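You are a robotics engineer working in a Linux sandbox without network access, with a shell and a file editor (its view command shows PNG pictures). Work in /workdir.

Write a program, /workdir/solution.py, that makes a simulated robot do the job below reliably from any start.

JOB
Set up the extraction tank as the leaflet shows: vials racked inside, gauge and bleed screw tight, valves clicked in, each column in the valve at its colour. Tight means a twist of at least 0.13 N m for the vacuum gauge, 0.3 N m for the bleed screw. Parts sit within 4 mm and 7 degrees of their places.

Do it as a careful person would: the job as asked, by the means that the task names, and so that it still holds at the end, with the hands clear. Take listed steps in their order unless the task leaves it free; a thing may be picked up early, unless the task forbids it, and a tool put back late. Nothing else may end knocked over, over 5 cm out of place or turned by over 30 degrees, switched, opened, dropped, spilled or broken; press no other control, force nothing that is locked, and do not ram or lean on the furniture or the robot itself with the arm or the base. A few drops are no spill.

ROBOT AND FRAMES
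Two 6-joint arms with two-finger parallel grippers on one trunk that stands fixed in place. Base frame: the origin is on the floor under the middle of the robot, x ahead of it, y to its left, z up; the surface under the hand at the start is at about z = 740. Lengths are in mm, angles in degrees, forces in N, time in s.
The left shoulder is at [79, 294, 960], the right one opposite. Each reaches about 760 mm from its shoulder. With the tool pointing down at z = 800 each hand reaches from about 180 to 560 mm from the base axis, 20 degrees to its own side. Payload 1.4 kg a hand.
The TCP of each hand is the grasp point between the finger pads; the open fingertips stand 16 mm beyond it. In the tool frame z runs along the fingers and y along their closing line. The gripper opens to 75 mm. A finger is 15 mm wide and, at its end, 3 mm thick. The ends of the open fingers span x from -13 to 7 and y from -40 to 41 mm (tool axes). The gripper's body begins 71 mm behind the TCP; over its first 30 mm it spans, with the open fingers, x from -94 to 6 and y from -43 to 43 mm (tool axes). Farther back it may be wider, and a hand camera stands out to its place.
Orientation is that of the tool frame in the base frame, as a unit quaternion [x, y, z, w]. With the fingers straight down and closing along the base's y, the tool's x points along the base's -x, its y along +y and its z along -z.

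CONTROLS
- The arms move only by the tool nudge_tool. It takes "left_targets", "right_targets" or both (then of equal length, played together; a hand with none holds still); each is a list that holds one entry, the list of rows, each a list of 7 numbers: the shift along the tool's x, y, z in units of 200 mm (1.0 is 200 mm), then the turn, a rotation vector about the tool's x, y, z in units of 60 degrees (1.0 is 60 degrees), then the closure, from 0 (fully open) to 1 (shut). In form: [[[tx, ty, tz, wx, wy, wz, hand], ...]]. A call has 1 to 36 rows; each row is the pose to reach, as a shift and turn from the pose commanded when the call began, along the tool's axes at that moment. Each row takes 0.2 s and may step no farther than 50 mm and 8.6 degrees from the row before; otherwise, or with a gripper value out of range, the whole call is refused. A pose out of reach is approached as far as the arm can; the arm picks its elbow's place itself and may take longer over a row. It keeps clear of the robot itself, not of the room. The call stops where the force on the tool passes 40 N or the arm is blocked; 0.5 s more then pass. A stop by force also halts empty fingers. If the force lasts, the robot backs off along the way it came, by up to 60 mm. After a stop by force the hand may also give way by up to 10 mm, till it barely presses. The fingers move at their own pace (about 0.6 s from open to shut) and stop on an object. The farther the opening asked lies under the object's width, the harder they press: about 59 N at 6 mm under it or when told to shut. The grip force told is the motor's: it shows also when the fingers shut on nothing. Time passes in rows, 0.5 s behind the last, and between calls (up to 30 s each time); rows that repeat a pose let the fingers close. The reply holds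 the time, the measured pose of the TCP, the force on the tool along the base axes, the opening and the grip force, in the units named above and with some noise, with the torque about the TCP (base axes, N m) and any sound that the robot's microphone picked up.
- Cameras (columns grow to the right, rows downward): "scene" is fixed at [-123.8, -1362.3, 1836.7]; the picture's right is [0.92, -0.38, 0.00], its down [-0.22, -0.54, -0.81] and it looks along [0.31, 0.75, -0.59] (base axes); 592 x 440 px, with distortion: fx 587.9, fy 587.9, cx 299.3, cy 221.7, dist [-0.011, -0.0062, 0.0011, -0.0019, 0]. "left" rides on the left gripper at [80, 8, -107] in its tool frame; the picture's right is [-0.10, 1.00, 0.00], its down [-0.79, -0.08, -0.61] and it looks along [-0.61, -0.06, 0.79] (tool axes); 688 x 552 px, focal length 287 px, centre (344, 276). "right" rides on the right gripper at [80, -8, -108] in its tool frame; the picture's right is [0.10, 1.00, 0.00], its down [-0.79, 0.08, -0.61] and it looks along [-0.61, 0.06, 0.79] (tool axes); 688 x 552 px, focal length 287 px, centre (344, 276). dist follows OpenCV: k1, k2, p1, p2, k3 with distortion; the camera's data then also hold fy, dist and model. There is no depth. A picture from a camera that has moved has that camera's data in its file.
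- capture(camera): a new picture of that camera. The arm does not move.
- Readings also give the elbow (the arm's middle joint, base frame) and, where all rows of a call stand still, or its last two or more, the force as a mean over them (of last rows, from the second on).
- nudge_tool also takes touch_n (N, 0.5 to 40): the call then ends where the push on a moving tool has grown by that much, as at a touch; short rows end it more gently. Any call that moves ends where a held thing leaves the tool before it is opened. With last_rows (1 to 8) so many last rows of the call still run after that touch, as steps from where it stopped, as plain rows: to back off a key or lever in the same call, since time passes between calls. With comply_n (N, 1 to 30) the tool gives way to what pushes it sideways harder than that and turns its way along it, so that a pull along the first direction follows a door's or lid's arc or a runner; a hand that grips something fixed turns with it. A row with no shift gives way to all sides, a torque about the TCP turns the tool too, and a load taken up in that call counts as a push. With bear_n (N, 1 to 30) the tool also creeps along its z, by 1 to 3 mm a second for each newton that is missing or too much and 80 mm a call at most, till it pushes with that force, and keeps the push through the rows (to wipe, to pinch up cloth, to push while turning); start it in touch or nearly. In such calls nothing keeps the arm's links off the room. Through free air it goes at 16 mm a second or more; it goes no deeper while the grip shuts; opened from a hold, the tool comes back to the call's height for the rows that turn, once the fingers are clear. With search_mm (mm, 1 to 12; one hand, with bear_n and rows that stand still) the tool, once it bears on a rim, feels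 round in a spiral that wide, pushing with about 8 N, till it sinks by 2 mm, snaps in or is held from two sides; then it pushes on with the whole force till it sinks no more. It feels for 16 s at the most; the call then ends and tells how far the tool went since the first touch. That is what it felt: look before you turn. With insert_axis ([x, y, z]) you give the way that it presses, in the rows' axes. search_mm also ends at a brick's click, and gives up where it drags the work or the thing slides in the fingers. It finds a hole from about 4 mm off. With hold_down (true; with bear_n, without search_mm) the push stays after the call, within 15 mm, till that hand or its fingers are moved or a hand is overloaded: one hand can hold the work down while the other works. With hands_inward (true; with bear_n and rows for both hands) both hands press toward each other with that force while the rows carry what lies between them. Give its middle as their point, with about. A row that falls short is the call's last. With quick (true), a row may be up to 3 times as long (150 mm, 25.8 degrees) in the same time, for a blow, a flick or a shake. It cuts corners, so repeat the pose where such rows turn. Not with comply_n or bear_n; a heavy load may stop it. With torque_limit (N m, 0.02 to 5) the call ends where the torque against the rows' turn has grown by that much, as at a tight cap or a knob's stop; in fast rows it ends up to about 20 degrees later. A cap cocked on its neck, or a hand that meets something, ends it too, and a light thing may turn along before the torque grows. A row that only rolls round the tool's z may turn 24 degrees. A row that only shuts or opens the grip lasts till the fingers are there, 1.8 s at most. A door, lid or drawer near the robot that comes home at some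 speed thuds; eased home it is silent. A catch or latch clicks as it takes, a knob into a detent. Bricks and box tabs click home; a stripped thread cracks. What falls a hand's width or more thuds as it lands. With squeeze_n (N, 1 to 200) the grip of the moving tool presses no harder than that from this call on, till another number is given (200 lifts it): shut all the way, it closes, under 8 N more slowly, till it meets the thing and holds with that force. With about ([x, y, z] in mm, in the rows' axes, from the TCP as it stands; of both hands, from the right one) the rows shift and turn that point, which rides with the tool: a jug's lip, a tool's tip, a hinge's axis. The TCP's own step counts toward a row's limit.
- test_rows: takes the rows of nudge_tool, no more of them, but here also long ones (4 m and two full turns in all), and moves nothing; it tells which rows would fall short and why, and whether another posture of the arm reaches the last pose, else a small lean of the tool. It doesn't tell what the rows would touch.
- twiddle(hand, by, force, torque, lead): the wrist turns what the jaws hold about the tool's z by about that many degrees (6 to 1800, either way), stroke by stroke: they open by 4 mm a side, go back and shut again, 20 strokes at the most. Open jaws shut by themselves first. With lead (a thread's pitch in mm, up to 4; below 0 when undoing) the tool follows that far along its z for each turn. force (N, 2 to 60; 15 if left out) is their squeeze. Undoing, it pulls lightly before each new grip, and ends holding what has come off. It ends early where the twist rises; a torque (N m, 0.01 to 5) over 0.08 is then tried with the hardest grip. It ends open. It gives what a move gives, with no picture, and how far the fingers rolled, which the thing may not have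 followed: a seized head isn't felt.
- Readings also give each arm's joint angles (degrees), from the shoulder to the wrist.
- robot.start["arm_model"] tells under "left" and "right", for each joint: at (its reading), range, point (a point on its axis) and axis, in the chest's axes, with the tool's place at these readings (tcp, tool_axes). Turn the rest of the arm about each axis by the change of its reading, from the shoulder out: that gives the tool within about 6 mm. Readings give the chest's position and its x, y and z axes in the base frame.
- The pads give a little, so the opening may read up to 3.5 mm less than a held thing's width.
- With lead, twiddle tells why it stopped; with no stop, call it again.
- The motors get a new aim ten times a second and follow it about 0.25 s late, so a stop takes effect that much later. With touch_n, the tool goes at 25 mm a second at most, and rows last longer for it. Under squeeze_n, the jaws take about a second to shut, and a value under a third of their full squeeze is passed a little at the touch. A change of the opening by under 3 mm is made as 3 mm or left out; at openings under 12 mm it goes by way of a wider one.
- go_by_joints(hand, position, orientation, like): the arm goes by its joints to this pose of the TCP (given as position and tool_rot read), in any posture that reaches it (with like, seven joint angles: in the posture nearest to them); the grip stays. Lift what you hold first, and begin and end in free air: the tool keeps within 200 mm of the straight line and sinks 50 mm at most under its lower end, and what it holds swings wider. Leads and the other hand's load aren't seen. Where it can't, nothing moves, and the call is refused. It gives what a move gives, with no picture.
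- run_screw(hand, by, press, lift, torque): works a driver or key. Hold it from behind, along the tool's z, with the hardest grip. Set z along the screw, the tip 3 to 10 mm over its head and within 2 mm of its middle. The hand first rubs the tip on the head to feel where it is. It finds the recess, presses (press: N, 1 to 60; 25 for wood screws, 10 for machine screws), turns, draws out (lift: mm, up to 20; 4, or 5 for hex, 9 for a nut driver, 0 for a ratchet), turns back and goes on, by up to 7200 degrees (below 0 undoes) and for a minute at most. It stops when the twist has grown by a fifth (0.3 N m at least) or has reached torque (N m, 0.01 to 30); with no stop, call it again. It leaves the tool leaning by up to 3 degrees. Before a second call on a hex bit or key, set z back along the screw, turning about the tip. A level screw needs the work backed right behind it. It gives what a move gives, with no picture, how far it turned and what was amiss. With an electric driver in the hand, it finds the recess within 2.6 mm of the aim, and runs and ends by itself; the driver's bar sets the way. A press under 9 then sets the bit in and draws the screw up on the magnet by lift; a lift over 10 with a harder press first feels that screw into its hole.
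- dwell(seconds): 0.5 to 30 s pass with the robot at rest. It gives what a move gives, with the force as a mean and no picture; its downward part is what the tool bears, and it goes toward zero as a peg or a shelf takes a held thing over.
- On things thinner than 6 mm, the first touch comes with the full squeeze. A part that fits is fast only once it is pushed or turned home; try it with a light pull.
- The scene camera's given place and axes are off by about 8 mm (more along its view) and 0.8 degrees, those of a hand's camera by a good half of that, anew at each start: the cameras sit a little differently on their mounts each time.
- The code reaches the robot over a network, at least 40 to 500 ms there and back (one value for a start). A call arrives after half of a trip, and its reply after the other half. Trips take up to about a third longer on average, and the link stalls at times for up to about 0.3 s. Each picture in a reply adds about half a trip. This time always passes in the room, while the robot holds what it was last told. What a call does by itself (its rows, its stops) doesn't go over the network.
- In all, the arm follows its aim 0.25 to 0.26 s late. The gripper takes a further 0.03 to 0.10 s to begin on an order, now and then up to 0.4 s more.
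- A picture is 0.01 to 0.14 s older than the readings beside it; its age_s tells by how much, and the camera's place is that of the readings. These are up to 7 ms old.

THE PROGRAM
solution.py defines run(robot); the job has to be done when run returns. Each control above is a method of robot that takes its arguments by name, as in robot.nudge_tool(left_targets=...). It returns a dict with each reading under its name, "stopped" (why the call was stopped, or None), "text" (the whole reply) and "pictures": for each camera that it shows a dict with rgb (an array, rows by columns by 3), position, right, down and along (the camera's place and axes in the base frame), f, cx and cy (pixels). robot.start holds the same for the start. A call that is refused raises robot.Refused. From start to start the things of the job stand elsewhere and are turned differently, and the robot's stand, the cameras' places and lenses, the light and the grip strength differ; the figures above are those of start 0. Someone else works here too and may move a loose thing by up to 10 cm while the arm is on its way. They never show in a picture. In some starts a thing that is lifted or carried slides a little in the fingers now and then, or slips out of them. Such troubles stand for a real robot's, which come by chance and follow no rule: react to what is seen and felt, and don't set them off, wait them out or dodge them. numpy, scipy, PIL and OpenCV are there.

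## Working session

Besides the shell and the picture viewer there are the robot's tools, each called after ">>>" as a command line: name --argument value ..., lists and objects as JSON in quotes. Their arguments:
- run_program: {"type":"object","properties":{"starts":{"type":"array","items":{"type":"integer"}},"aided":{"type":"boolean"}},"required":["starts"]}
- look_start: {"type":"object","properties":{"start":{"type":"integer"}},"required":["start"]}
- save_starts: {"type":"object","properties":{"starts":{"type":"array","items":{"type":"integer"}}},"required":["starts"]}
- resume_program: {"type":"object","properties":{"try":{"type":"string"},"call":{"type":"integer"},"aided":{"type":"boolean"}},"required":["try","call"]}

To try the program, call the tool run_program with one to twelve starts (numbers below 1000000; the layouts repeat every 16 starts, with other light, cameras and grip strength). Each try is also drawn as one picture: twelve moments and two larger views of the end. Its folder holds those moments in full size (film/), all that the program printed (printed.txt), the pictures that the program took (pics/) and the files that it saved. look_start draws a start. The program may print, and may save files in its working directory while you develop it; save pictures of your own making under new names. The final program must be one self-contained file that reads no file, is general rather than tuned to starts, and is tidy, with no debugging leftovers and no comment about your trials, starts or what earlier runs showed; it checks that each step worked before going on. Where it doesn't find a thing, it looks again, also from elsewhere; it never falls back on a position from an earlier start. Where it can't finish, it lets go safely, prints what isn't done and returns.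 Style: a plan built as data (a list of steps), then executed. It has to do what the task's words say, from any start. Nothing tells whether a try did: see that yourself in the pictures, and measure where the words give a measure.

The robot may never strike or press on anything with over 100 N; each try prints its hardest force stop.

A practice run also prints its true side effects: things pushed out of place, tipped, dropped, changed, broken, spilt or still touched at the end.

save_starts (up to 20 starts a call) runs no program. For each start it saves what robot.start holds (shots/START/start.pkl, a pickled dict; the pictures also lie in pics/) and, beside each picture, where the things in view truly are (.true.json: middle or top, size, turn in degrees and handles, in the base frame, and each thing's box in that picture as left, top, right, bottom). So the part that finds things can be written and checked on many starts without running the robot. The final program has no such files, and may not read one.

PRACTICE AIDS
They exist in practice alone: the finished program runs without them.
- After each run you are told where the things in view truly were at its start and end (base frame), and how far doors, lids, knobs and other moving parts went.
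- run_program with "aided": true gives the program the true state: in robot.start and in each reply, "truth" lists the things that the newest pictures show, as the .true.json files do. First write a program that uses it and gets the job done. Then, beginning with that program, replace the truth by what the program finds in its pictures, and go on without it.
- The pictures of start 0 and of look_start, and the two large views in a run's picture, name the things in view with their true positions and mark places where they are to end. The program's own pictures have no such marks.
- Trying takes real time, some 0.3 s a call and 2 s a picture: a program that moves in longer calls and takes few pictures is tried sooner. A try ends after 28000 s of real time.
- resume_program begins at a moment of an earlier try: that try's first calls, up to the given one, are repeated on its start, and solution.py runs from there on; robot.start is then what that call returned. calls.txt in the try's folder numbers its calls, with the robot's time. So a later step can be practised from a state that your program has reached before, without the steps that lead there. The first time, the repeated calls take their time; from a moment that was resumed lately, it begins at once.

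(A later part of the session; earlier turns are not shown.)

```bash
cd /workdir; python3 -c "
import json,glob
for s in range(16):
    seen={}
    print('== start',s)
    allt=[]
    for c in ['scene','right','left']:
        for t in json.load(open(f'shots/{s}/pics/000_{c}.true.json'))['things']:
            k=(t['name'],tuple(t['centre']))
            if k not in seen:
                seen[k]=t
    for k,t in sorted(seen.items()):
        print('  ',t['name'],t['centre'],t['size'],'yaw',t['yaw'],'tilt',t['tilt'],t['foot_top_z'],{a:b for a,b in t.items() if a not in ('name','centre','size','yaw','tilt','foot_top_z','box')} or '')
"
python3 -c "
import cv2,numpy,scipy; print(cv2.__version__,numpy.__version__,scipy.__version__)"; python3 -c "import torch" ; python3 -c "import matplotlib"; which gcc g++ cc
```

```text
== start 0
   bleed screw [508.0, -401.0, 753.0] [26.0, 26.0, 26.0] yaw 106.0 tilt 0 [740.0, 766.0] 
   collection vial [338.0, -340.0, 778.0] [16.0, 16.0, 66.0] yaw -90.0 tilt 0 [745.0, 811.0] 
   collection vial [386.0, -340.0, 778.0] [16.0, 16.0, 66.0] yaw -90.0 tilt 0 [745.0, 811.0] 
   collection vial [434.0, -340.0, 778.0] [16.0, 16.0, 66.0] yaw -90.0 tilt 0 [745.0, 811.0] 
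   collection vial [482.0, -339.0, 778.0] [16.0, 16.0, 66.0] yaw -90.0 tilt 0 [745.0, 811.0] 
   collection vial [530.0, -339.0, 778.0] [16.0, 16.0, 66.0] yaw -90.0 tilt 0 [745.0, 811.0] 
   extraction column [299.0, 201.0, 775.0] [19.0, 19.0, 70.0] yaw 143.0 tilt 0 [740.0, 811.0] 
   extraction column [392.0, 139.0, 781.0] [19.0, 19.0, 70.0] yaw -89.0 tilt 0 [746.0, 816.0] 
   extraction column [407.0, 228.0, 775.0] [19.0, 19.0, 70.0] yaw 77.0 tilt 0 [740.0, 811.0] 
   extraction column [411.0, 189.0, 775.0] [19.0, 19.0, 70.0] yaw -176.0 tilt 0 [740.0, 811.0] 
   extraction column [609.0, 93.0, 775.0] [19.0, 19.0, 70.0] yaw -32.0 tilt 0 [740.0, 811.0] 
   flow valve [279.0, -4.0, 747.0] [14.0, 14.0, 32.0] yaw 172.0 tilt 90 [740.0, 754.0] 
   tank lid [470.0, -125.0, 758.0] [260.0, 78.0, 37.0] yaw -93.0 tilt 0 [740.0, 777.0] 
   vacuum gauge [487.0, -488.0, 756.0] [40.0, 40.0, 33.0] yaw -168.0 tilt 0 [740.0, 773.0] 
   vacuum tank [592.0, -125.0, 788.0] [284.0, 100.0, 96.0] yaw -94.0 tilt 0 [740.0, 835.0] 
   vial rack [350.0, -142.0, 775.0] [242.0, 60.0, 70.0] yaw -93.0 tilt 0 [740.0, 810.0] 
== start 1
   bleed screw [475.0, -519.0, 753.0] [26.0, 26.0, 26.0] yaw 163.0 tilt 0 [740.0, 766.0] 
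   collection vial [456.0, -426.0, 778.0] [16.0, 16.0, 66.0] yaw -89.0 tilt 0 [745.0, 811.0] 
   collection vial [504.0, -424.0, 778.0] [16.0, 16.0, 66.0] yaw -89.0 tilt 0 [745.0, 811.0] 
   collection vial [552.0, -423.0, 778.0] [16.0, 16.0, 66.0] yaw -89.0 tilt 0 [745.0, 811.0] 
   collection vial [600.0, -422.0, 778.0] [16.0, 16.0, 66.0] yaw -89.0 tilt 0 [745.0, 811.0] 
   collection vial [648.0, -421.0, 778.0] [16.0, 16.0, 66.0] yaw -89.0 tilt 0 [745.0, 811.0] 
   extraction column [331.0, 112.0, 775.0] [19.0, 19.0, 70.0] yaw 133.0 tilt 0 [740.0, 811.0] 
   extraction column [417.0, 42.0, 781.0] [19.0, 19.0, 70.0] yaw -90.0 tilt 0 [746.0, 816.0] 
   extraction column [521.0, 105.0, 775.0] [19.0, 19.0, 70.0] yaw -29.0 tilt 0 [740.0, 811.0] 
   extraction column [562.0, 112.0, 775.0] [19.0, 19.0, 70.0] yaw 23.0 tilt 0 [740.0, 811.0] 
   extraction column [690.0, -13.0, 775.0] [19.0, 19.0, 70.0] yaw -163.0 tilt 0 [740.0, 811.0] 
   flow valve [344.0, 1.0, 747.0] [14.0, 14.0, 32.0] yaw -170.0 tilt 90 [740.0, 754.0] 
   tank lid [473.0, -241.0, 758.0] [260.0, 78.0, 37.0] yaw -91.0 tilt 0 [740.0, 777.0] 
   vacuum gauge [397.0, -492.0, 756.0] [40.0, 40.0, 33.0] yaw -100.0 tilt 0 [740.0, 773.0] 
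   vacuum tank [617.0, -206.0, 788.0] [284.0, 100.0, 96.0] yaw -91.0 tilt 0 [740.0, 835.0] 
   vial rack [351.0, -259.0, 775.0] [242.0, 60.0, 70.0] yaw -91.0 tilt 0 [740.0, 810.0] 
== start 2
   bleed screw [372.0, -267.0, 753.0] [26.0, 26.0, 26.0] yaw -30.0 tilt 0 [740.0, 766.0] 
   collection vial [231.0, -211.0, 778.0] [16.0, 16.0, 66.0] yaw -89.0 tilt 0 [745.0, 811.0] 
   collection vial [279.0, -210.0, 778.0] [16.0, 16.0, 66.0] yaw -89.0 tilt 0 [745.0, 811.0] 
   collection vial [327.0, -209.0, 778.0] [16.0, 16.0, 66.0] yaw -89.0 tilt 0 [745.0, 811.0] 
   collection vial [375.0, -208.0, 778.0] [16.0, 16.0, 66.0] yaw -89.0 tilt 0 [745.0, 811.0] 
   collection vial [423.0, -207.0, 778.0] [16.0, 16.0, 66.0] yaw -89.0 tilt 0 [745.0, 811.0] 
   extraction column [234.0, 300.0, 775.0] [19.0, 19.0, 70.0] yaw 59.0 tilt 0 [740.0, 811.0] 
   extraction column [273.0, 325.0, 775.0] [19.0, 19.0, 70.0] yaw 76.0 tilt 0 [740.0, 811.0] 
   extraction column [353.0, 310.0, 775.0] [19.0, 19.0, 70.0] yaw 51.0 tilt 0 [740.0, 811.0] 
   extraction column [401.0, 298.0, 775.0] [19.0, 19.0, 70.0] yaw 152.0 tilt 0 [740.0, 811.0] 
   extraction column [511.0, 214.0, 775.0] [19.0, 19.0, 70.0] yaw 90.0 tilt 0 [740.0, 811.0] 
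   flow valve [212.0, 197.0, 747.0] [14.0, 14.0, 32.0] yaw 12.0 tilt 90 [740.0, 754.0] 
   tank lid [344.0, -30.0, 758.0] [260.0, 78.0, 37.0] yaw -87.0 tilt 0 [740.0, 777.0] 
   vacuum gauge [397.0, -374.0, 756.0] [40.0, 40.0, 33.0] yaw 82.0 tilt 0 [740.0, 773.0] 
   vacuum tank [488.0, -18.0, 788.0] [284.0, 100.0, 96.0] yaw -88.0 tilt 0 [740.0, 835.0] 
   vial rack [250.0, -12.0, 775.0] [242.0, 60.0, 70.0] yaw -89.0 tilt 0 [740.0, 810.0] 
== start 3
   bleed screw [499.0, -201.0, 753.0] [26.0, 26.0, 26.0] yaw -47.0 tilt 0 [740.0, 766.0] 
   collection vial [219.0, -212.0, 778.0] [16.0, 16.0, 66.0] yaw -90.0 tilt 0 [745.0, 811.0] 
   collection vial [267.0, -212.0, 778.0] [16.0, 16.0, 66.0] yaw -90.0 tilt 0 [745.0, 811.0] 
   collection vial [315.0, -212.0, 778.0] [16.0, 16.0, 66.0] yaw -90.0 tilt 0 [745.0, 811.0] 
   collection vial [363.0, -212.0, 778.0] [16.0, 16.0, 66.0] yaw -90.0 tilt 0 [745.0, 811.0] 
   collection vial [411.0, -212.0, 778.0] [16.0, 16.0, 66.0] yaw -90.0 tilt 0 [745.0, 811.0] 
   extraction column [203.0, 214.0, 775.0] [19.0, 19.0, 70.0] yaw -82.0 tilt 0 [740.0, 811.0] 
   extraction column [263.0, 258.0, 781.0] [19.0, 19.0, 70.0] yaw -91.0 tilt 0 [746.0, 816.0] 
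   extraction column [308.0, 322.0, 775.0] [19.0, 19.0, 70.0] yaw 23.0 tilt 0 [740.0, 811.0] 
   extraction column [367.0, 216.0, 775.0] [19.0, 19.0, 70.0] yaw 127.0 tilt 0 [740.0, 811.0] 
   extraction column [513.0, 242.0, 775.0] [19.0, 19.0, 70.0] yaw -102.0 tilt 0 [740.0, 811.0] 
   flow valve [219.0, 170.0, 762.0] [14.0, 14.0, 32.0] yaw -90.0 tilt 0 [746.0, 778.0] 
   tank lid [329.0, -40.0, 758.0] [260.0, 78.0, 37.0] yaw -95.0 tilt 0 [740.0, 777.0] 
   vacuum gauge [330.0, -280.0, 756.0] [40.0, 40.0, 33.0] yaw 176.0 tilt 0 [740.0, 773.0] 
   vacuum tank [468.0, -20.0, 788.0] [284.0, 100.0, 96.0] yaw -96.0 tilt 0 [740.0, 835.0] 
   vial rack [195.0, 7.0, 775.0] [242.0, 60.0, 70.0] yaw 85.0 tilt 0 [740.0, 810.0] 
== start 4
   bleed screw [520.0, -520.0, 753.0] [26.0, 26.0, 26.0] yaw 134.0 tilt 0 [740.0, 766.0] 
   collection vial [269.0, -412.0, 778.0] [16.0, 16.0, 66.0] yaw -90.0 tilt 0 [745.0, 811.0] 
   collection vial [317.0, -412.0, 778.0] [16.0, 16.0, 66.0] yaw -90.0 tilt 0 [745.0, 811.0] 
   collection vial [365.0, -412.0, 778.0] [16.0, 16.0, 66.0] yaw -90.0 tilt 0 [745.0, 811.0] 
   collection vial [413.0, -412.0, 778.0] [16.0, 16.0, 66.0] yaw -90.0 tilt 0 [745.0, 811.0] 
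   collection vial [461.0, -412.0, 778.0] [16.0, 16.0, 66.0] yaw -90.0 tilt 0 [745.0, 811.0] 
   extraction column [242.0, 107.0, 775.0] [19.0, 19.0, 70.0] yaw 107.0 tilt 0 [740.0, 811.0] 
   extraction column [365.0, 42.0, 781.0] [19.0, 19.0, 70.0] yaw -90.0 tilt 0 [746.0, 816.0] 
   extraction column [373.0, 126.0, 775.0] [19.0, 19.0, 70.0] yaw 168.0 tilt 0 [740.0, 811.0] 
   extraction column [444.0, 127.0, 775.0] [19.0, 19.0, 70.0] yaw 11.0 tilt 0 [740.0, 811.0] 
   extraction column [537.0, 115.0, 775.0] [19.0, 19.0, 70.0] yaw 146.0 tilt 0 [740.0, 811.0] 
   flow valve [220.0, -25.0, 747.0] [14.0, 14.0, 32.0] yaw 43.0 tilt 90 [740.0, 754.0] 
   tank lid [392.0, -220.0, 758.0] [260.0, 78.0, 37.0] yaw -90.0 tilt 0 [740.0, 777.0] 
   vacuum gauge [422.0, -575.0, 756.0] [40.0, 40.0, 33.0] yaw -5.0 tilt 0 [740.0, 773.0] 
   vacuum tank [501.0, -217.0, 788.0] [284.0, 100.0, 96.0] yaw -92.0 tilt 0 [740.0, 835.0] 
   vial rack [269.0, -230.0, 775.0] [242.0, 60.0, 70.0] yaw -79.0 tilt 0 [740.0, 810.0] 
== start 5
   bleed screw [608.0, -506.0, 753.0] [26.0, 26.0, 26.0] yaw -117.0 tilt 0 [740.0, 766.0] 
   collection vial [344.0, -358.0, 778.0] [16.0, 16.0, 66.0] yaw -101.0 tilt 0 [745.0, 811.0] 
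   collection vial [391.0, -367.0, 778.0] [16.0, 16.0, 66.0] yaw -101.0 tilt 0 [745.0, 811.0] 
   collection vial [439.0, -377.0, 778.0] [16.0, 16.0, 66.0] yaw -101.0 tilt 0 [745.0, 811.0] 
   collection vial [486.0, -386.0, 778.0] [16.0, 16.0, 66.0] yaw -101.0 tilt 0 [745.0, 811.0] 
   collection vial [533.0, -395.0, 778.0] [16.0, 16.0, 66.0] yaw -101.0 tilt 0 [745.0, 811.0] 
   extraction column [379.0, 85.0, 781.0] [19.0, 19.0, 70.0] yaw -91.0 tilt 0 [746.0, 816.0] 
   extraction column [423.0, 164.0, 775.0] [19.0, 19.0, 70.0] yaw 9.0 tilt 0 [740.0, 811.0] 
   extraction column [475.0, 82.0, 781.0] [19.0, 19.0, 70.0] yaw -91.0 tilt 0 [746.0, 816.0] 
   extraction column [493.0, 150.0, 775.0] [19.0, 19.0, 70.0] yaw 148.0 tilt 0 [740.0, 811.0] 
   extraction column [553.0, 133.0, 775.0] [19.0, 19.0, 70.0] yaw 76.0 tilt 0 [740.0, 811.0] 
   flow valve [324.0, 54.0, 747.0] [14.0, 14.0, 32.0] yaw 7.0 tilt 90 [740.0, 754.0] 
   tank lid [487.0, -180.0, 758.0] [260.0, 78.0, 37.0] yaw -94.0 tilt 0 [740.0, 777.0] 
   vacuum gauge [467.0, -568.0, 756.0] [40.0, 40.0, 33.0] yaw -80.0 tilt 0 [740.0, 773.0] 
   vacuum tank [655.0, -172.0, 788.0] [284.0, 100.0, 96.0] yaw -91.0 tilt 0 [740.0, 835.0] 
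   vial rack [358.0, -193.0, 775.0] [242.0, 60.0, 70.0] yaw -87.0 tilt 0 [740.0, 810.0] 
== start 6
   bleed screw [482.0, -401.0, 753.0] [26.0, 26.0, 26.0] yaw 59.0 tilt 0 [740.0, 766.0] 
   collection vial [319.0, -312.0, 778.0] [16.0, 16.0, 66.0] yaw -90.0 tilt 0 [745.0, 811.0] 
   collection vial [367.0, -312.0, 778.0] [16.0, 16.0, 66.0] yaw -90.0 tilt 0 [745.0, 811.0] 
   collection vial [415.0, -312.0, 778.0] [16.0, 16.0, 66.0] yaw -90.0 tilt 0 [745.0, 811.0] 
   collection vial [463.0, -312.0, 778.0] [16.0, 16.0, 66.0] yaw -90.0 tilt 0 [745.0, 811.0] 
   collection vial [511.0, -312.0, 778.0] [16.0, 16.0, 66.0] yaw -90.0 tilt 0 [745.0, 811.0] 
   extraction column [319.0, 142.0, 781.0] [19.0, 19.0, 70.0] yaw -90.0 tilt 0 [746.0, 816.0] 
   extraction column [352.0, 192.0, 748.0] [19.0, 19.0, 70.0] yaw 18.0 tilt 88 [733.0, 763.0] 
   extraction column [415.0, 142.0, 781.0] [19.0, 19.0, 70.0] yaw -90.0 tilt 0 [746.0, 816.0] 
   extraction column [563.0, 183.0, 775.0] [19.0, 19.0, 70.0] yaw 27.0 tilt 0 [740.0, 811.0] 
   extraction column [588.0, 234.0, 775.0] [19.0, 19.0, 70.0] yaw 41.0 tilt 0 [740.0, 811.0] 
   flow valve [300.0, 24.0, 747.0] [14.0, 14.0, 32.0] yaw 85.0 tilt 90 [740.0, 754.0] 
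   tank lid [433.0, -144.0, 758.0] [260.0, 78.0, 37.0] yaw -95.0 tilt 0 [740.0, 777.0] 
   vacuum gauge [470.0, -481.0, 756.0] [40.0, 40.0, 33.0] yaw -48.0 tilt 0 [740.0, 773.0] 
   vacuum tank [587.0, -130.0, 788.0] [284.0, 100.0, 96.0] yaw -96.0 tilt 0 [740.0, 835.0] 
   vial rack [329.0, -152.0, 775.0] [242.0, 60.0, 70.0] yaw -86.0 tilt 0 [740.0, 810.0] 
== start 7
   bleed screw [610.0, -325.0, 753.0] [26.0, 26.0, 26.0] yaw -122.0 tilt 0 [740.0, 766.0] 
   collection vial [450.0, -263.0, 778.0] [16.0, 16.0, 66.0] yaw -92.0 tilt 0 [745.0, 811.0] 
   collection vial [497.0, -264.0, 778.0] [16.0, 16.0, 66.0] yaw -92.0 tilt 0 [745.0, 811.0] 
   collection vial [545.0, -266.0, 778.0] [16.0, 16.0, 66.0] yaw -92.0 tilt 0 [745.0, 811.0] 
   collection vial [593.0, -267.0, 778.0] [16.0, 16.0, 66.0] yaw -92.0 tilt 0 [745.0, 811.0] 
   collection vial [641.0, -268.0, 778.0] [16.0, 16.0, 66.0] yaw -92.0 tilt 0 [745.0, 811.0] 
   extraction column [337.0, 252.0, 775.0] [19.0, 19.0, 70.0] yaw -48.0 tilt 0 [740.0, 811.0] 
   extraction column [411.0, 275.0, 775.0] [19.0, 19.0, 70.0] yaw -56.0 tilt 0 [740.0, 811.0] 
   extraction column [513.0, 192.0, 781.0] [19.0, 19.0, 70.0] yaw -90.0 tilt 0 [746.0, 816.0] 
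   extraction column [573.0, 256.0, 775.0] [19.0, 19.0, 70.0] yaw 139.0 tilt 0 [740.0, 811.0] 
   extraction column [616.0, 288.0, 775.0] [19.0, 19.0, 70.0] yaw 72.0 tilt 0 [740.0, 811.0] 
   flow valve [317.0, 160.0, 747.0] [14.0, 14.0, 32.0] yaw 16.0 tilt 90 [740.0, 754.0] 
   tank lid [489.0, -85.0, 758.0] [260.0, 78.0, 37.0] yaw -100.0 tilt 0 [740.0, 777.0] 
   vacuum gauge [466.0, -421.0, 756.0] [40.0, 40.0, 33.0] yaw -117.0 tilt 0 [740.0, 773.0] 
   vacuum tank [622.0, -61.0, 788.0] [284.0, 100.0, 96.0] yaw -91.0 tilt 0 [740.0, 835.0] 
   vial rack [375.0, -116.0, 775.0] [242.0, 60.0, 70.0] yaw -88.0 tilt 0 [740.0, 810.0] 
== start 8
   bleed screw [390.0, -317.0, 753.0] [26.0, 26.0, 26.0] yaw 6.0 tilt 0 [740.0, 766.0] 
   collection vial [269.0, -262.0, 778.0] [16.0, 16.0, 66.0] yaw -90.0 tilt 0 [745.0, 811.0] 
   collection vial [317.0, -262.0, 778.0] [16.0, 16.0, 66.0] yaw -90.0 tilt 0 [745.0, 811.0] 
   collection vial [365.0, -262.0, 778.0] [16.0, 16.0, 66.0] yaw -90.0 tilt 0 [745.0, 811.0] 
   collection vial [413.0, -262.0, 778.0] [16.0, 16.0, 66.0] yaw -90.0 tilt 0 [745.0, 811.0] 
   collection vial [461.0, -262.0, 778.0] [16.0, 16.0, 66.0] yaw -90.0 tilt 0 [745.0, 811.0] 
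   extraction column [281.0, 250.0, 775.0] [19.0, 19.0, 70.0] yaw 8.0 tilt 0 [740.0, 811.0] 
   extraction column [365.0, 192.0, 781.0] [19.0, 19.0, 70.0] yaw -90.0 tilt 0 [746.0, 816.0] 
   extraction column [384.0, 251.0, 775.0] [19.0, 19.0, 70.0] yaw -6.0 tilt 0 [740.0, 811.0] 
   extraction column [456.0, 273.0, 775.0] [19.0, 19.0, 70.0] yaw -76.0 tilt 0 [740.0, 811.0] 
   extraction column [461.0, 192.0, 781.0] [19.0, 19.0, 70.0] yaw -90.0 tilt 0 [746.0, 816.0] 
   flow valve [269.0, 120.0, 762.0] [14.0, 14.0, 32.0] yaw -90.0 tilt 0 [746.0, 778.0] 
   tank lid [390.0, -93.0, 758.0] [260.0, 78.0, 37.0] yaw -89.0 tilt 0 [740.0, 777.0] 
   vacuum gauge [410.0, -377.0, 756.0] [40.0, 40.0, 33.0] yaw -54.0 tilt 0 [740.0, 773.0] 
   vacuum tank [543.0, -76.0, 788.0] [284.0, 100.0, 96.0] yaw -84.0 tilt 0 [740.0, 835.0] 
   vial rack [256.0, -77.0, 775.0] [242.0, 60.0, 70.0] yaw -95.0 tilt 0 [740.0, 810.0] 
== start 9
   bleed screw [552.0, -345.0, 753.0] [26.0, 26.0, 26.0] yaw 66.0 tilt 0 [740.0, 766.0] 
   collection vial [325.0, -222.0, 778.0] [16.0, 16.0, 66.0] yaw -91.0 tilt 0 [745.0, 811.0] 
   collection vial [373.0, -223.0, 778.0] [16.0, 16.0, 66.0] yaw -91.0 tilt 0 [745.0, 811.0] 
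   collection vial [421.0, -224.0, 778.0] [16.0, 16.0, 66.0] yaw -91.0 tilt 0 [745.0, 811.0] 
   collection vial [469.0, -225.0, 778.0] [16.0, 16.0, 66.0] yaw -91.0 tilt 0 [745.0, 811.0] 
   collection vial [517.0, -226.0, 778.0] [16.0, 16.0, 66.0] yaw -91.0 tilt 0 [745.0, 811.0] 
   extraction column [284.0, 337.0, 775.0] [19.0, 19.0, 70.0] yaw 13.0 tilt 0 [740.0, 811.0] 
   extraction column [357.0, 298.0, 775.0] [19.0, 19.0, 70.0] yaw -167.0 tilt 0 [740.0, 811.0] 
   extraction column [415.0, 242.0, 781.0] [19.0, 19.0, 70.0] yaw -90.0 tilt 0 [746.0, 816.0] 
   extraction column [558.0, 303.0, 775.0] [19.0, 19.0, 70.0] yaw -159.0 tilt 0 [740.0, 811.0] 
   extraction column [596.0, 247.0, 775.0] [19.0, 19.0, 70.0] yaw 106.0 tilt 0 [740.0, 811.0] 
   flow valve [277.0, 165.0, 747.0] [14.0, 14.0, 32.0] yaw -99.0 tilt 90 [740.0, 754.0] 
   tank lid [443.0, -41.0, 758.0] [260.0, 78.0, 37.0] yaw -85.0 tilt 0 [740.0, 777.0] 
   vacuum gauge [433.0, -341.0, 756.0] [40.0, 40.0, 33.0] yaw 176.0 tilt 0 [740.0, 773.0] 
   vacuum tank [601.0, -31.0, 788.0] [284.0, 100.0, 96.0] yaw 87.0 tilt 0 [740.0, 835.0] 
   vial rack [315.0, -55.0, 775.0] [242.0, 60.0, 70.0] yaw -96.0 tilt 0 [740.0, 810.0] 
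== start 10
   bleed screw [507.0, -446.0, 753.0] [26.0, 26.0, 26.0] yaw 167.0 tilt 0 [740.0, 766.0] 
   collection vial [449.0, -367.0, 778.0] [16.0, 16.0, 66.0] yaw -80.0 tilt 0 [745.0, 811.0] 
   collection vial [496.0, -358.0, 778.0] [16.0, 16.0, 66.0] yaw -80.0 tilt 0 [745.0, 811.0] 
   collection vial [543.0, -349.0, 778.0] [16.0, 16.0, 66.0] yaw -80.0 tilt 0 [745.0, 811.0] 
   collection vial [591.0, -341.0, 778.0] [16.0, 16.0, 66.0] yaw -80.0 tilt 0 [745.0, 811.0] 
   collection vial [638.0, -332.0, 778.0] [16.0, 16.0, 66.0] yaw -80.0 tilt 0 [745.0, 811.0] 
   extraction column [320.0, 75.0, 775.0] [19.0, 19.0, 70.0] yaw 64.0 tilt 0 [740.0, 811.0] 
   extraction column [371.0, 273.0, 748.0] [19.0, 19.0, 70.0] yaw -168.0 tilt 87 [735.0, 761.0] 
   extraction column [467.0, 285.0, 748.0] [19.0, 19.0, 70.0] yaw 4.0 tilt 88 [733.0, 763.0] 
   extraction column [519.0, 229.0, 781.0] [19.0, 19.0, 70.0] yaw -84.0 tilt 0 [746.0, 816.0] 
   extraction column [634.0, 204.0, 775.0] [19.0, 19.0, 70.0] yaw 139.0 tilt 0 [740.0, 811.0] 
   flow valve [306.0, 218.0, 747.0] [14.0, 14.0, 32.0] yaw 152.0 tilt 90 [740.0, 754.0] 
   tank lid [482.0, -98.0, 758.0] [260.0, 78.0, 37.0] yaw -93.0 tilt 0 [740.0, 777.0] 
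   vacuum gauge [321.0, -337.0, 756.0] [40.0, 40.0, 33.0] yaw -78.0 tilt 0 [740.0, 773.0] 
   vacuum tank [608.0, -79.0, 788.0] [284.0, 100.0, 96.0] yaw -91.0 tilt 0 [740.0, 835.0] 
   vial rack [313.0, -115.0, 775.0] [242.0, 60.0, 70.0] yaw -89.0 tilt 0 [740.0, 810.0] 
== start 11
   bleed screw [556.0, -398.0, 753.0] [26.0, 26.0, 26.0] yaw -118.0 tilt 0 [740.0, 766.0] 
   collection vial [392.0, -307.0, 778.0] [16.0, 16.0, 66.0] yaw -87.0 tilt 0 [745.0, 811.0] 
   collection vial [440.0, -305.0, 778.0] [16.0, 16.0, 66.0] yaw -87.0 tilt 0 [745.0, 811.0] 
   collection vial [488.0, -302.0, 778.0] [16.0, 16.0, 66.0] yaw -87.0 tilt 0 [745.0, 811.0] 
   collection vial [536.0, -299.0, 778.0] [16.0, 16.0, 66.0] yaw -87.0 tilt 0 [745.0, 811.0] 
   collection vial [584.0, -297.0, 778.0] [16.0, 16.0, 66.0] yaw -87.0 tilt 0 [745.0, 811.0] 
   extraction column [348.0, 190.0, 775.0] [19.0, 19.0, 70.0] yaw -159.0 tilt 0 [740.0, 811.0] 
   extraction column [394.0, 180.0, 775.0] [19.0, 19.0, 70.0] yaw 133.0 tilt 0 [740.0, 811.0] 
   extraction column [480.0, 198.0, 775.0] [19.0, 19.0, 70.0] yaw 117.0 tilt 0 [740.0, 811.0] 
   extraction column [639.0, 190.0, 775.0] [19.0, 19.0, 70.0] yaw 35.0 tilt 0 [740.0, 811.0] 
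   extraction column [689.0, 149.0, 775.0] [19.0, 19.0, 70.0] yaw 116.0 tilt 0 [740.0, 811.0] 
   flow valve [343.0, 41.0, 747.0] [14.0, 14.0, 32.0] yaw -14.0 tilt 90 [740.0, 754.0] 
   tank lid [479.0, -124.0, 758.0] [260.0, 78.0, 37.0] yaw -95.0 tilt 0 [740.0, 777.0] 
   vacuum gauge [449.0, -432.0, 756.0] [40.0, 40.0, 33.0] yaw -62.0 tilt 0 [740.0, 773.0] 
   vacuum tank [627.0, -111.0, 788.0] [284.0, 100.0, 96.0] yaw -88.0 tilt 0 [740.0, 835.0] 
   vial rack [351.0, -109.0, 775.0] [242.0, 60.0, 70.0] yaw -88.0 tilt 0 [740.0, 810.0] 
== start 12
   bleed screw [472.0, -399.0, 753.0] [26.0, 26.0, 26.0] yaw -170.0 tilt 0 [740.0, 766.0] 
   collection vial [324.0, -333.0, 778.0] [16.0, 16.0, 66.0] yaw -90.0 tilt 0 [745.0, 811.0] 
   collection vial [372.0, -333.0, 778.0] [16.0, 16.0, 66.0] yaw -90.0 tilt 0 [745.0, 811.0] 
   collection vial [420.0, -333.0, 778.0] [16.0, 16.0, 66.0] yaw -90.0 tilt 0 [745.0, 811.0] 
   collection vial [468.0, -333.0, 778.0] [16.0, 16.0, 66.0] yaw -90.0 tilt 0 [745.0, 811.0] 
   collection vial [516.0, -333.0, 778.0] [16.0, 16.0, 66.0] yaw -90.0 tilt 0 [745.0, 811.0] 
   extraction column [392.0, 132.0, 781.0] [19.0, 19.0, 70.0] yaw -93.0 tilt 0 [746.0, 816.0] 
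   extraction column [400.0, 210.0, 775.0] [19.0, 19.0, 70.0] yaw 13.0 tilt 0 [740.0, 811.0] 
   extraction column [488.0, 127.0, 781.0] [19.0, 19.0, 70.0] yaw -93.0 tilt 0 [746.0, 816.0] 
   extraction column [495.0, 222.0, 775.0] [19.0, 19.0, 70.0] yaw 36.0 tilt 0 [740.0, 811.0] 
   extraction column [614.0, 67.0, 775.0] [19.0, 19.0, 70.0] yaw -155.0 tilt 0 [740.0, 811.0] 
   flow valve [321.0, 43.0, 747.0] [14.0, 14.0, 32.0] yaw 73.0 tilt 90 [737.0, 757.0] 
   tank lid [434.0, -149.0, 758.0] [260.0, 78.0, 37.0] yaw -86.0 tilt 0 [740.0, 777.0] 
   vacuum gauge [372.0, -463.0, 756.0] [40.0, 40.0, 33.0] yaw 173.0 tilt 0 [740.0, 773.0] 
   vacuum tank [578.0, -113.0, 788.0] [284.0, 100.0, 96.0] yaw -101.0 tilt 0 [740.0, 835.0] 
   vial rack [309.0, -111.0, 775.0] [242.0, 60.0, 70.0] yaw -91.0 tilt 0 [740.0, 810.0] 
== start 13
   bleed screw [493.0, -453.0, 753.0] [26.0, 26.0, 26.0] yaw -94.0 tilt 0 [740.0, 766.0] 
   collection vial [256.0, -363.0, 778.0] [16.0, 16.0, 66.0] yaw -89.0 tilt 0 [745.0, 811.0] 
   collection vial [304.0, -362.0, 778.0] [16.0, 16.0, 66.0] yaw -89.0 tilt 0 [745.0, 811.0] 
   collection vial [352.0, -361.0, 778.0] [16.0, 16.0, 66.0] yaw -89.0 tilt 0 [745.0, 811.0] 
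   collection vial [400.0, -360.0, 778.0] [16.0, 16.0, 66.0] yaw -89.0 tilt 0 [745.0, 811.0] 
   collection vial [448.0, -359.0, 778.0] [16.0, 16.0, 66.0] yaw -89.0 tilt 0 [745.0, 811.0] 
   extraction column [196.0, 138.0, 775.0] [19.0, 19.0, 70.0] yaw -106.0 tilt 0 [740.0, 811.0] 
   extraction column [297.0, 157.0, 775.0] [19.0, 19.0, 70.0] yaw -11.0 tilt 0 [740.0, 811.0] 
   extraction column [363.0, 92.0, 781.0] [19.0, 19.0, 70.0] yaw -90.0 tilt 0 [746.0, 816.0] 
   extraction column [426.0, 178.0, 775.0] [19.0, 19.0, 70.0] yaw -169.0 tilt 0 [740.0, 811.0] 
   extraction column [477.0, 99.0, 775.0] [19.0, 19.0, 70.0] yaw 122.0 tilt 0 [740.0, 811.0] 
   flow valve [231.0, 51.0, 747.0] [14.0, 14.0, 32.0] yaw -173.0 tilt 90 [740.0, 754.0] 
   tank lid [322.0, -158.0, 758.0] [260.0, 78.0, 37.0] yaw -90.0 tilt 0 [740.0, 777.0] 
   vacuum gauge [282.0, -487.0, 756.0] [40.0, 40.0, 33.0] yaw 175.0 tilt 0 [740.0, 773.0] 
   vacuum tank [482.0, -157.0, 788.0] [284.0, 100.0, 96.0] yaw -94.0 tilt 0 [740.0, 835.0] 
   vial rack [221.0, -184.0, 775.0] [242.0, 60.0, 70.0] yaw -84.0 tilt 0 [740.0, 810.0] 
== start 14
   bleed screw [502.0, -452.0, 753.0] [26.0, 26.0, 26.0] yaw -169.0 tilt 0 [740.0, 766.0] 
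   collection vial [343.0, -364.0, 778.0] [16.0, 16.0, 66.0] yaw -91.0 tilt 0 [745.0, 811.0] 
   collection vial [391.0, -365.0, 778.0] [16.0, 16.0, 66.0] yaw -91.0 tilt 0 [745.0, 811.0] 
   collection vial [439.0, -366.0, 778.0] [16.0, 16.0, 66.0] yaw -91.0 tilt 0 [745.0, 811.0] 
   collection vial [487.0, -367.0, 778.0] [16.0, 16.0, 66.0] yaw -91.0 tilt 0 [745.0, 811.0] 
   collection vial [535.0, -369.0, 778.0] [16.0, 16.0, 66.0] yaw -91.0 tilt 0 [745.0, 811.0] 
   extraction column [368.0, 171.0, 775.0] [19.0, 19.0, 70.0] yaw 118.0 tilt 0 [740.0, 811.0] 
   extraction column [465.0, 92.0, 781.0] [19.0, 19.0, 70.0] yaw -90.0 tilt 0 [746.0, 816.0] 
   extraction column [473.0, 163.0, 775.0] [19.0, 19.0, 70.0] yaw 57.0 tilt 0 [740.0, 811.0] 
   extraction column [525.0, 116.0, 775.0] [19.0, 19.0, 70.0] yaw -67.0 tilt 0 [740.0, 811.0] 
   extraction column [597.0, 144.0, 775.0] [19.0, 19.0, 70.0] yaw -114.0 tilt 0 [740.0, 811.0] 
   flow valve [345.0, 39.0, 747.0] [14.0, 14.0, 32.0] yaw 85.0 tilt 90 [740.0, 754.0] 
   tank lid [492.0, -170.0, 758.0] [260.0, 78.0, 37.0] yaw -90.0 tilt 0 [740.0, 777.0] 
   vacuum gauge [417.0, -476.0, 756.0] [40.0, 40.0, 33.0] yaw 10.0 tilt 0 [740.0, 773.0] 
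   vacuum tank [650.0, -166.0, 788.0] [284.0, 100.0, 96.0] yaw -95.0 tilt 0 [740.0, 835.0] 
   vial rack [397.0, -181.0, 775.0] [242.0, 60.0, 70.0] yaw -95.0 tilt 0 [740.0, 810.0] 
== start 15
   bleed screw [461.0, -398.0, 753.0] [26.0, 26.0, 26.0] yaw -82.0 tilt 0 [740.0, 766.0] 
   collection vial [362.0, -283.0, 778.0] [16.0, 16.0, 66.0] yaw -84.0 tilt 0 [745.0, 811.0] 
   collection vial [410.0, -278.0, 778.0] [16.0, 16.0, 66.0] yaw -84.0 tilt 0 [745.0, 811.0] 
   collection vial [457.0, -273.0, 778.0] [16.0, 16.0, 66.0] yaw -84.0 tilt 0 [745.0, 811.0] 
   collection vial [505.0, -268.0, 778.0] [16.0, 16.0, 66.0] yaw -84.0 tilt 0 [745.0, 811.0] 
   collection vial [553.0, -262.0, 778.0] [16.0, 16.0, 66.0] yaw -84.0 tilt 0 [745.0, 811.0] 
   extraction column [356.0, 255.0, 775.0] [19.0, 19.0, 70.0] yaw -30.0 tilt 0 [740.0, 811.0] 
   extraction column [465.0, 192.0, 781.0] [19.0, 19.0, 70.0] yaw -90.0 tilt 0 [746.0, 816.0] 
   extraction column [530.0, 145.0, 760.0] [19.0, 19.0, 70.0] yaw -21.0 tilt 60 [730.0, 789.0] 
   extraction column [541.0, 248.0, 775.0] [19.0, 19.0, 70.0] yaw -79.0 tilt 0 [740.0, 811.0] 
   extraction column [622.0, 235.0, 775.0] [19.0, 19.0, 70.0] yaw -155.0 tilt 0 [740.0, 811.0] 
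   flow valve [385.0, 153.0, 747.0] [14.0, 14.0, 32.0] yaw 147.0 tilt 90 [740.0, 754.0] 
   tank lid [494.0, -91.0, 758.0] [260.0, 78.0, 37.0] yaw 96.0 tilt 0 [740.0, 777.0] 
   vacuum gauge [354.0, -352.0, 756.0] [40.0, 40.0, 33.0] yaw -74.0 tilt 0 [740.0, 773.0] 
   vacuum tank [617.0, -74.0, 788.0] [284.0, 100.0, 96.0] yaw -92.0 tilt 0 [740.0, 835.0] 
   vial rack [357.0, -67.0, 775.0] [242.0, 60.0, 70.0] yaw -90.0 tilt 0 [740.0, 810.0] 
4.12.0 2.3.5 1.16.1Traceback (most recent call last):
  File "<string>", line 1, in <module>
    import torch
ModuleNotFoundError: No module named 'torch'
Traceback (most recent call last):
  File "<string>", line 1, in <module>
    import matplotlib
ModuleNotFoundError: No module named 'matplotlib'
which: no gcc in (/usr/local/sbin:/usr/local/bin:/usr/sbin:/usr/bin:/sbin:/bin)
which: no g++ in (/usr/local/sbin:/usr/local/bin:/usr/sbin:/usr/bin:/sbin:/bin)
which: no cc in (/usr/local/sbin:/usr/local/bin:/usr/sbin:/usr/bin:/sbin:/bin)
```

```bash
cd /workdir; mkdir -p v; python3 -c "
import cv2,numpy as np
for g in range(4):
    ims=[cv2.imread(f'shots/{s}/pics/000_scene.png') for s in range(4*g,4*g+4)]
    ims=[cv2.resize(i,(888,660),interpolation=cv2.INTER_CUBIC) for i in ims]
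    cv2.imwrite(f'v/scene{g}.png',np.vstack([np.hstack(ims[:2]),np.hstack(ims[2:])]))
"
```

```text
(no output)
```

View /workdir/v/scene0.png

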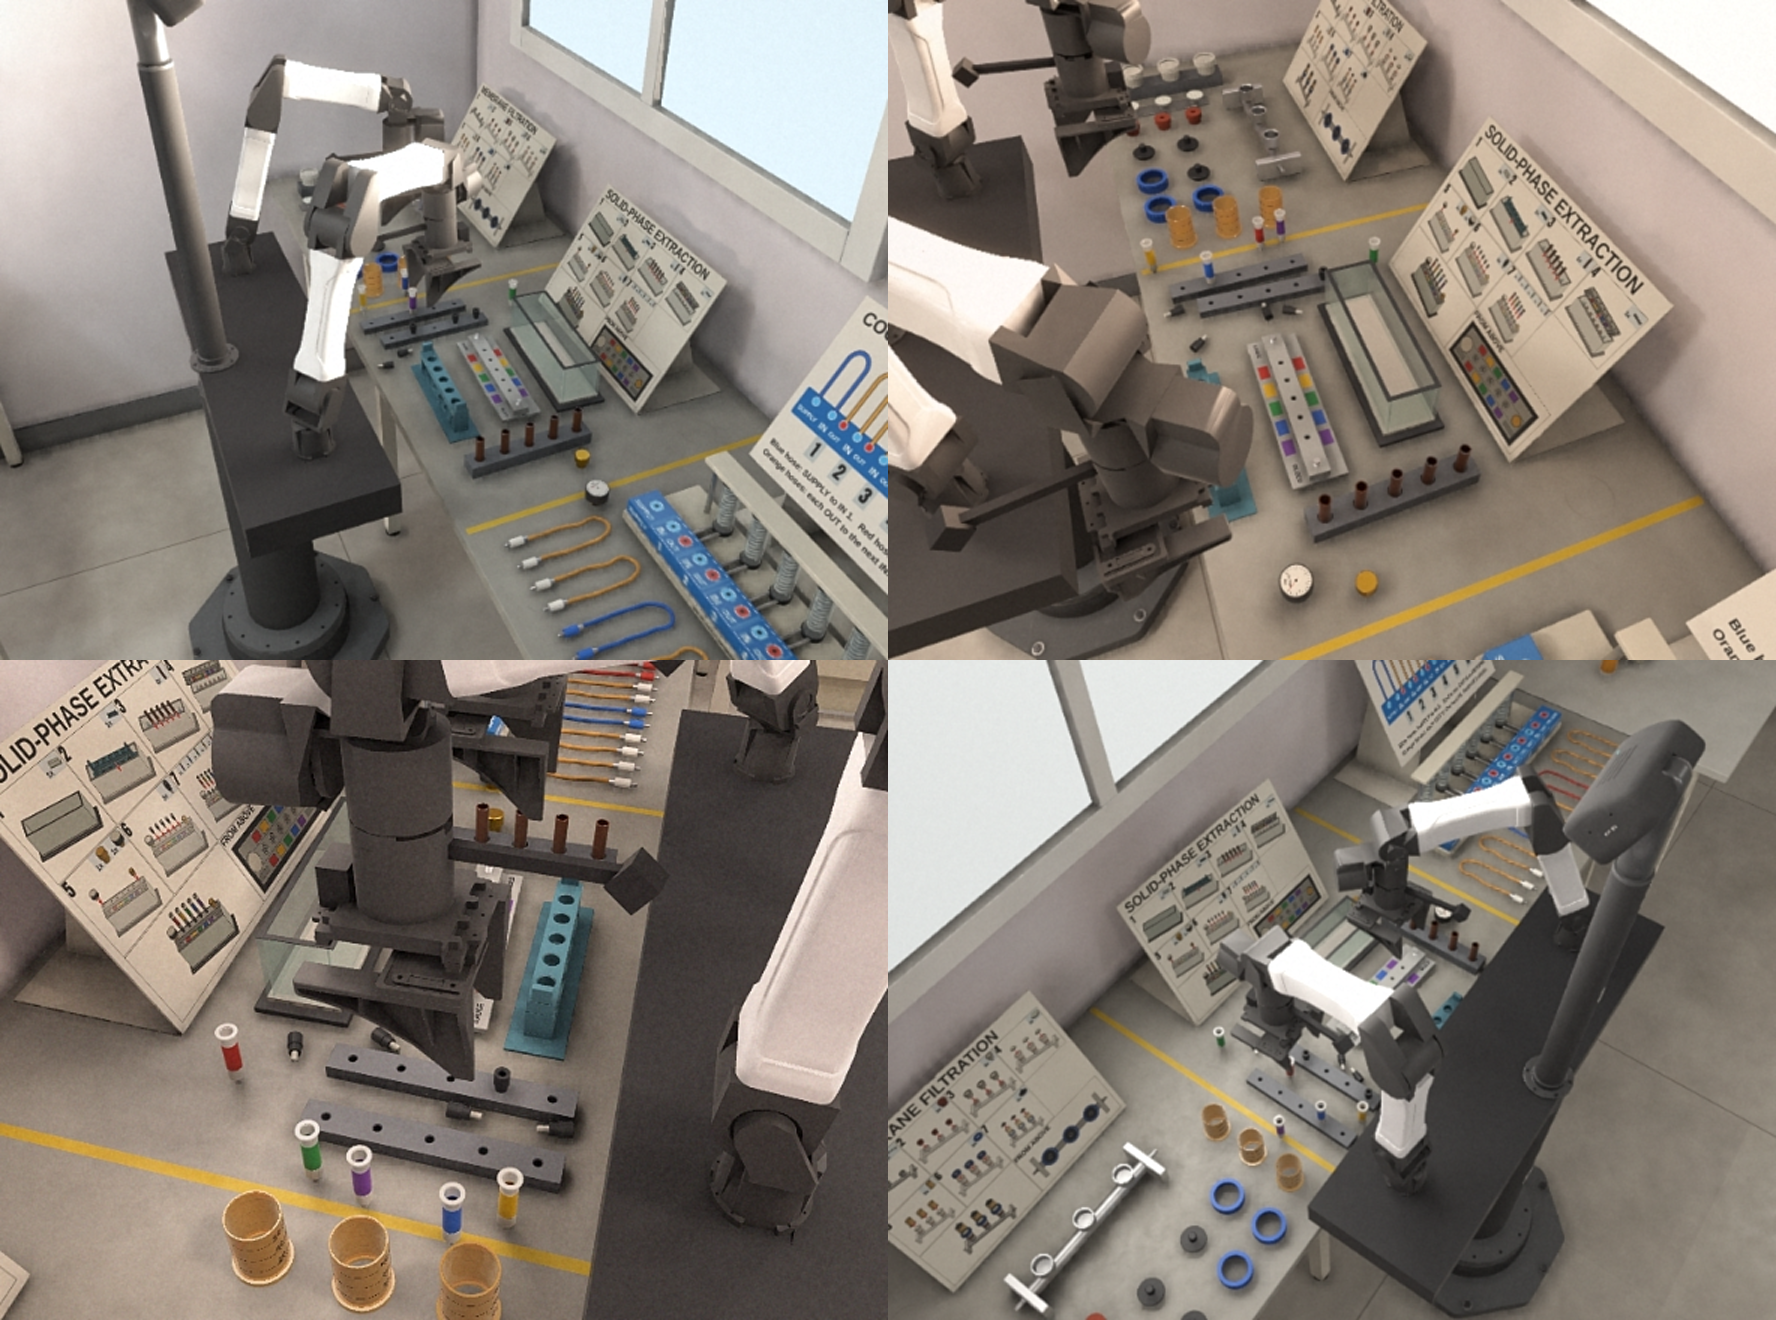

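```bash
cd /workdir; python3 -c "
import cv2,numpy as np
i=cv2.imread('shots/0/pics/000_left.png')
i=cv2.resize(i[::-1,::-1],None,fx=2,fy=2,interpolation=cv2.INTER_CUBIC)
cv2.imwrite('v/a.png',i)
"
```

```text
(no output)
```

View /workdir/v/a.png

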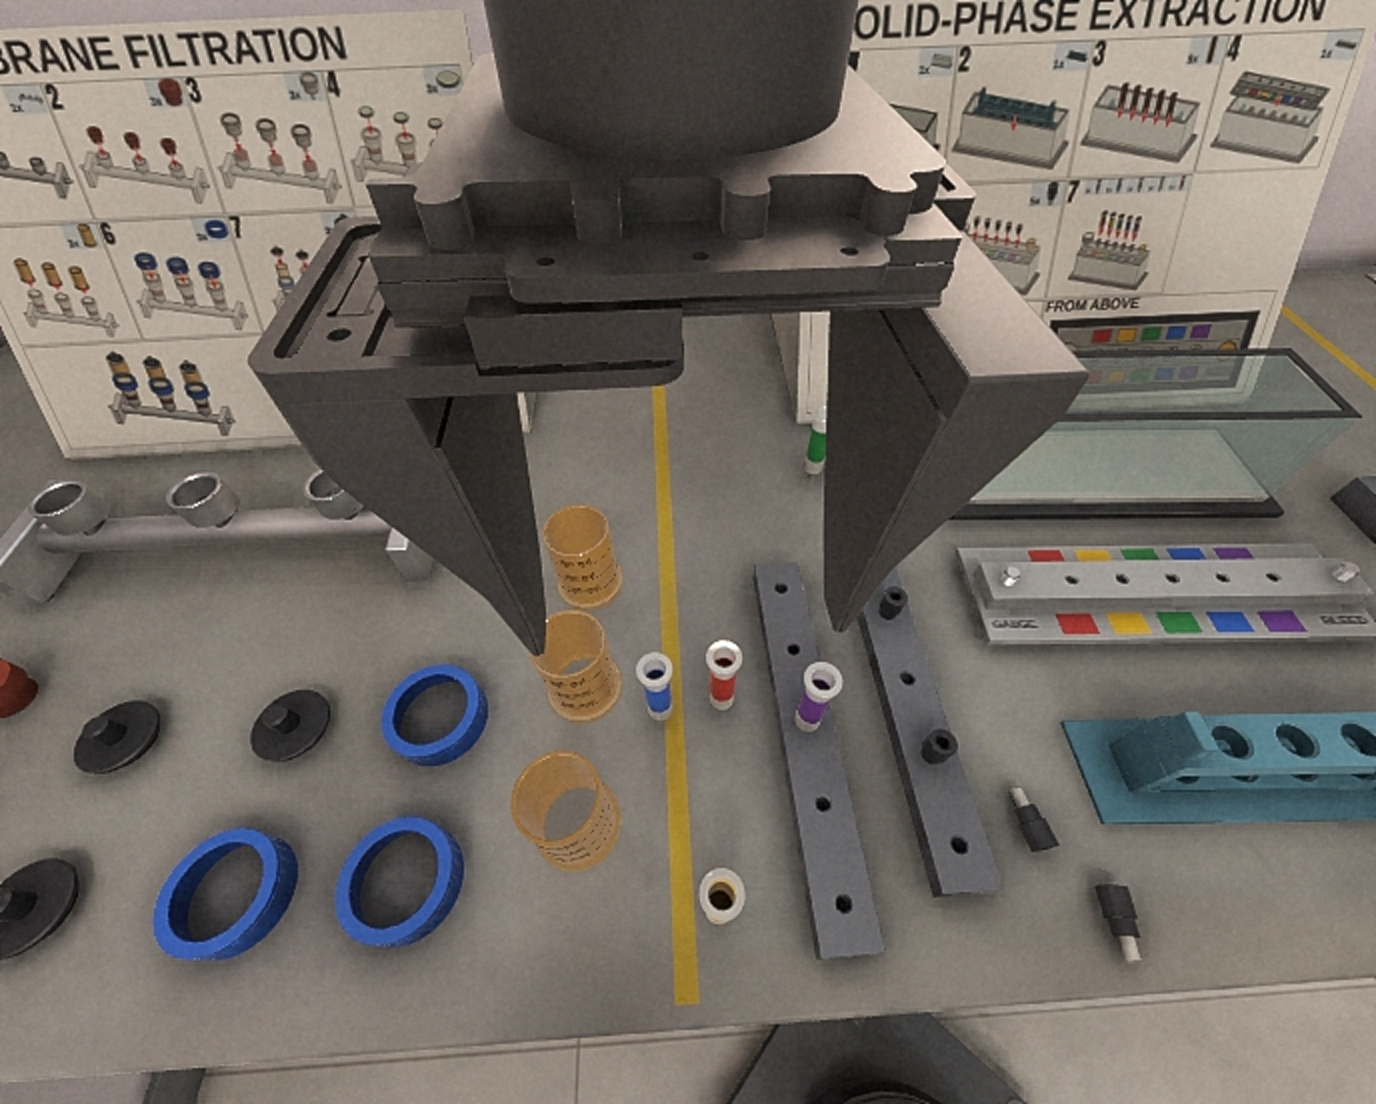

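```bash
cd /workdir; python3 -c "
import cv2,numpy as np
for g in range(4):
    rows=[]
    for s in range(4*g,4*g+4):
        ims=[cv2.imread(f'shots/{s}/pics/000_{c}.png')[::-1,::-1][150:] for c in ('left','right')]
        r=np.hstack(ims).copy()
        cv2.putText(r,str(s),(10,30),0,1,(0,0,255),2)
        rows.append(r)
    cv2.imwrite(f'v/hand{g}.png',np.vstack(rows))
"
```

```text
(no output)
```

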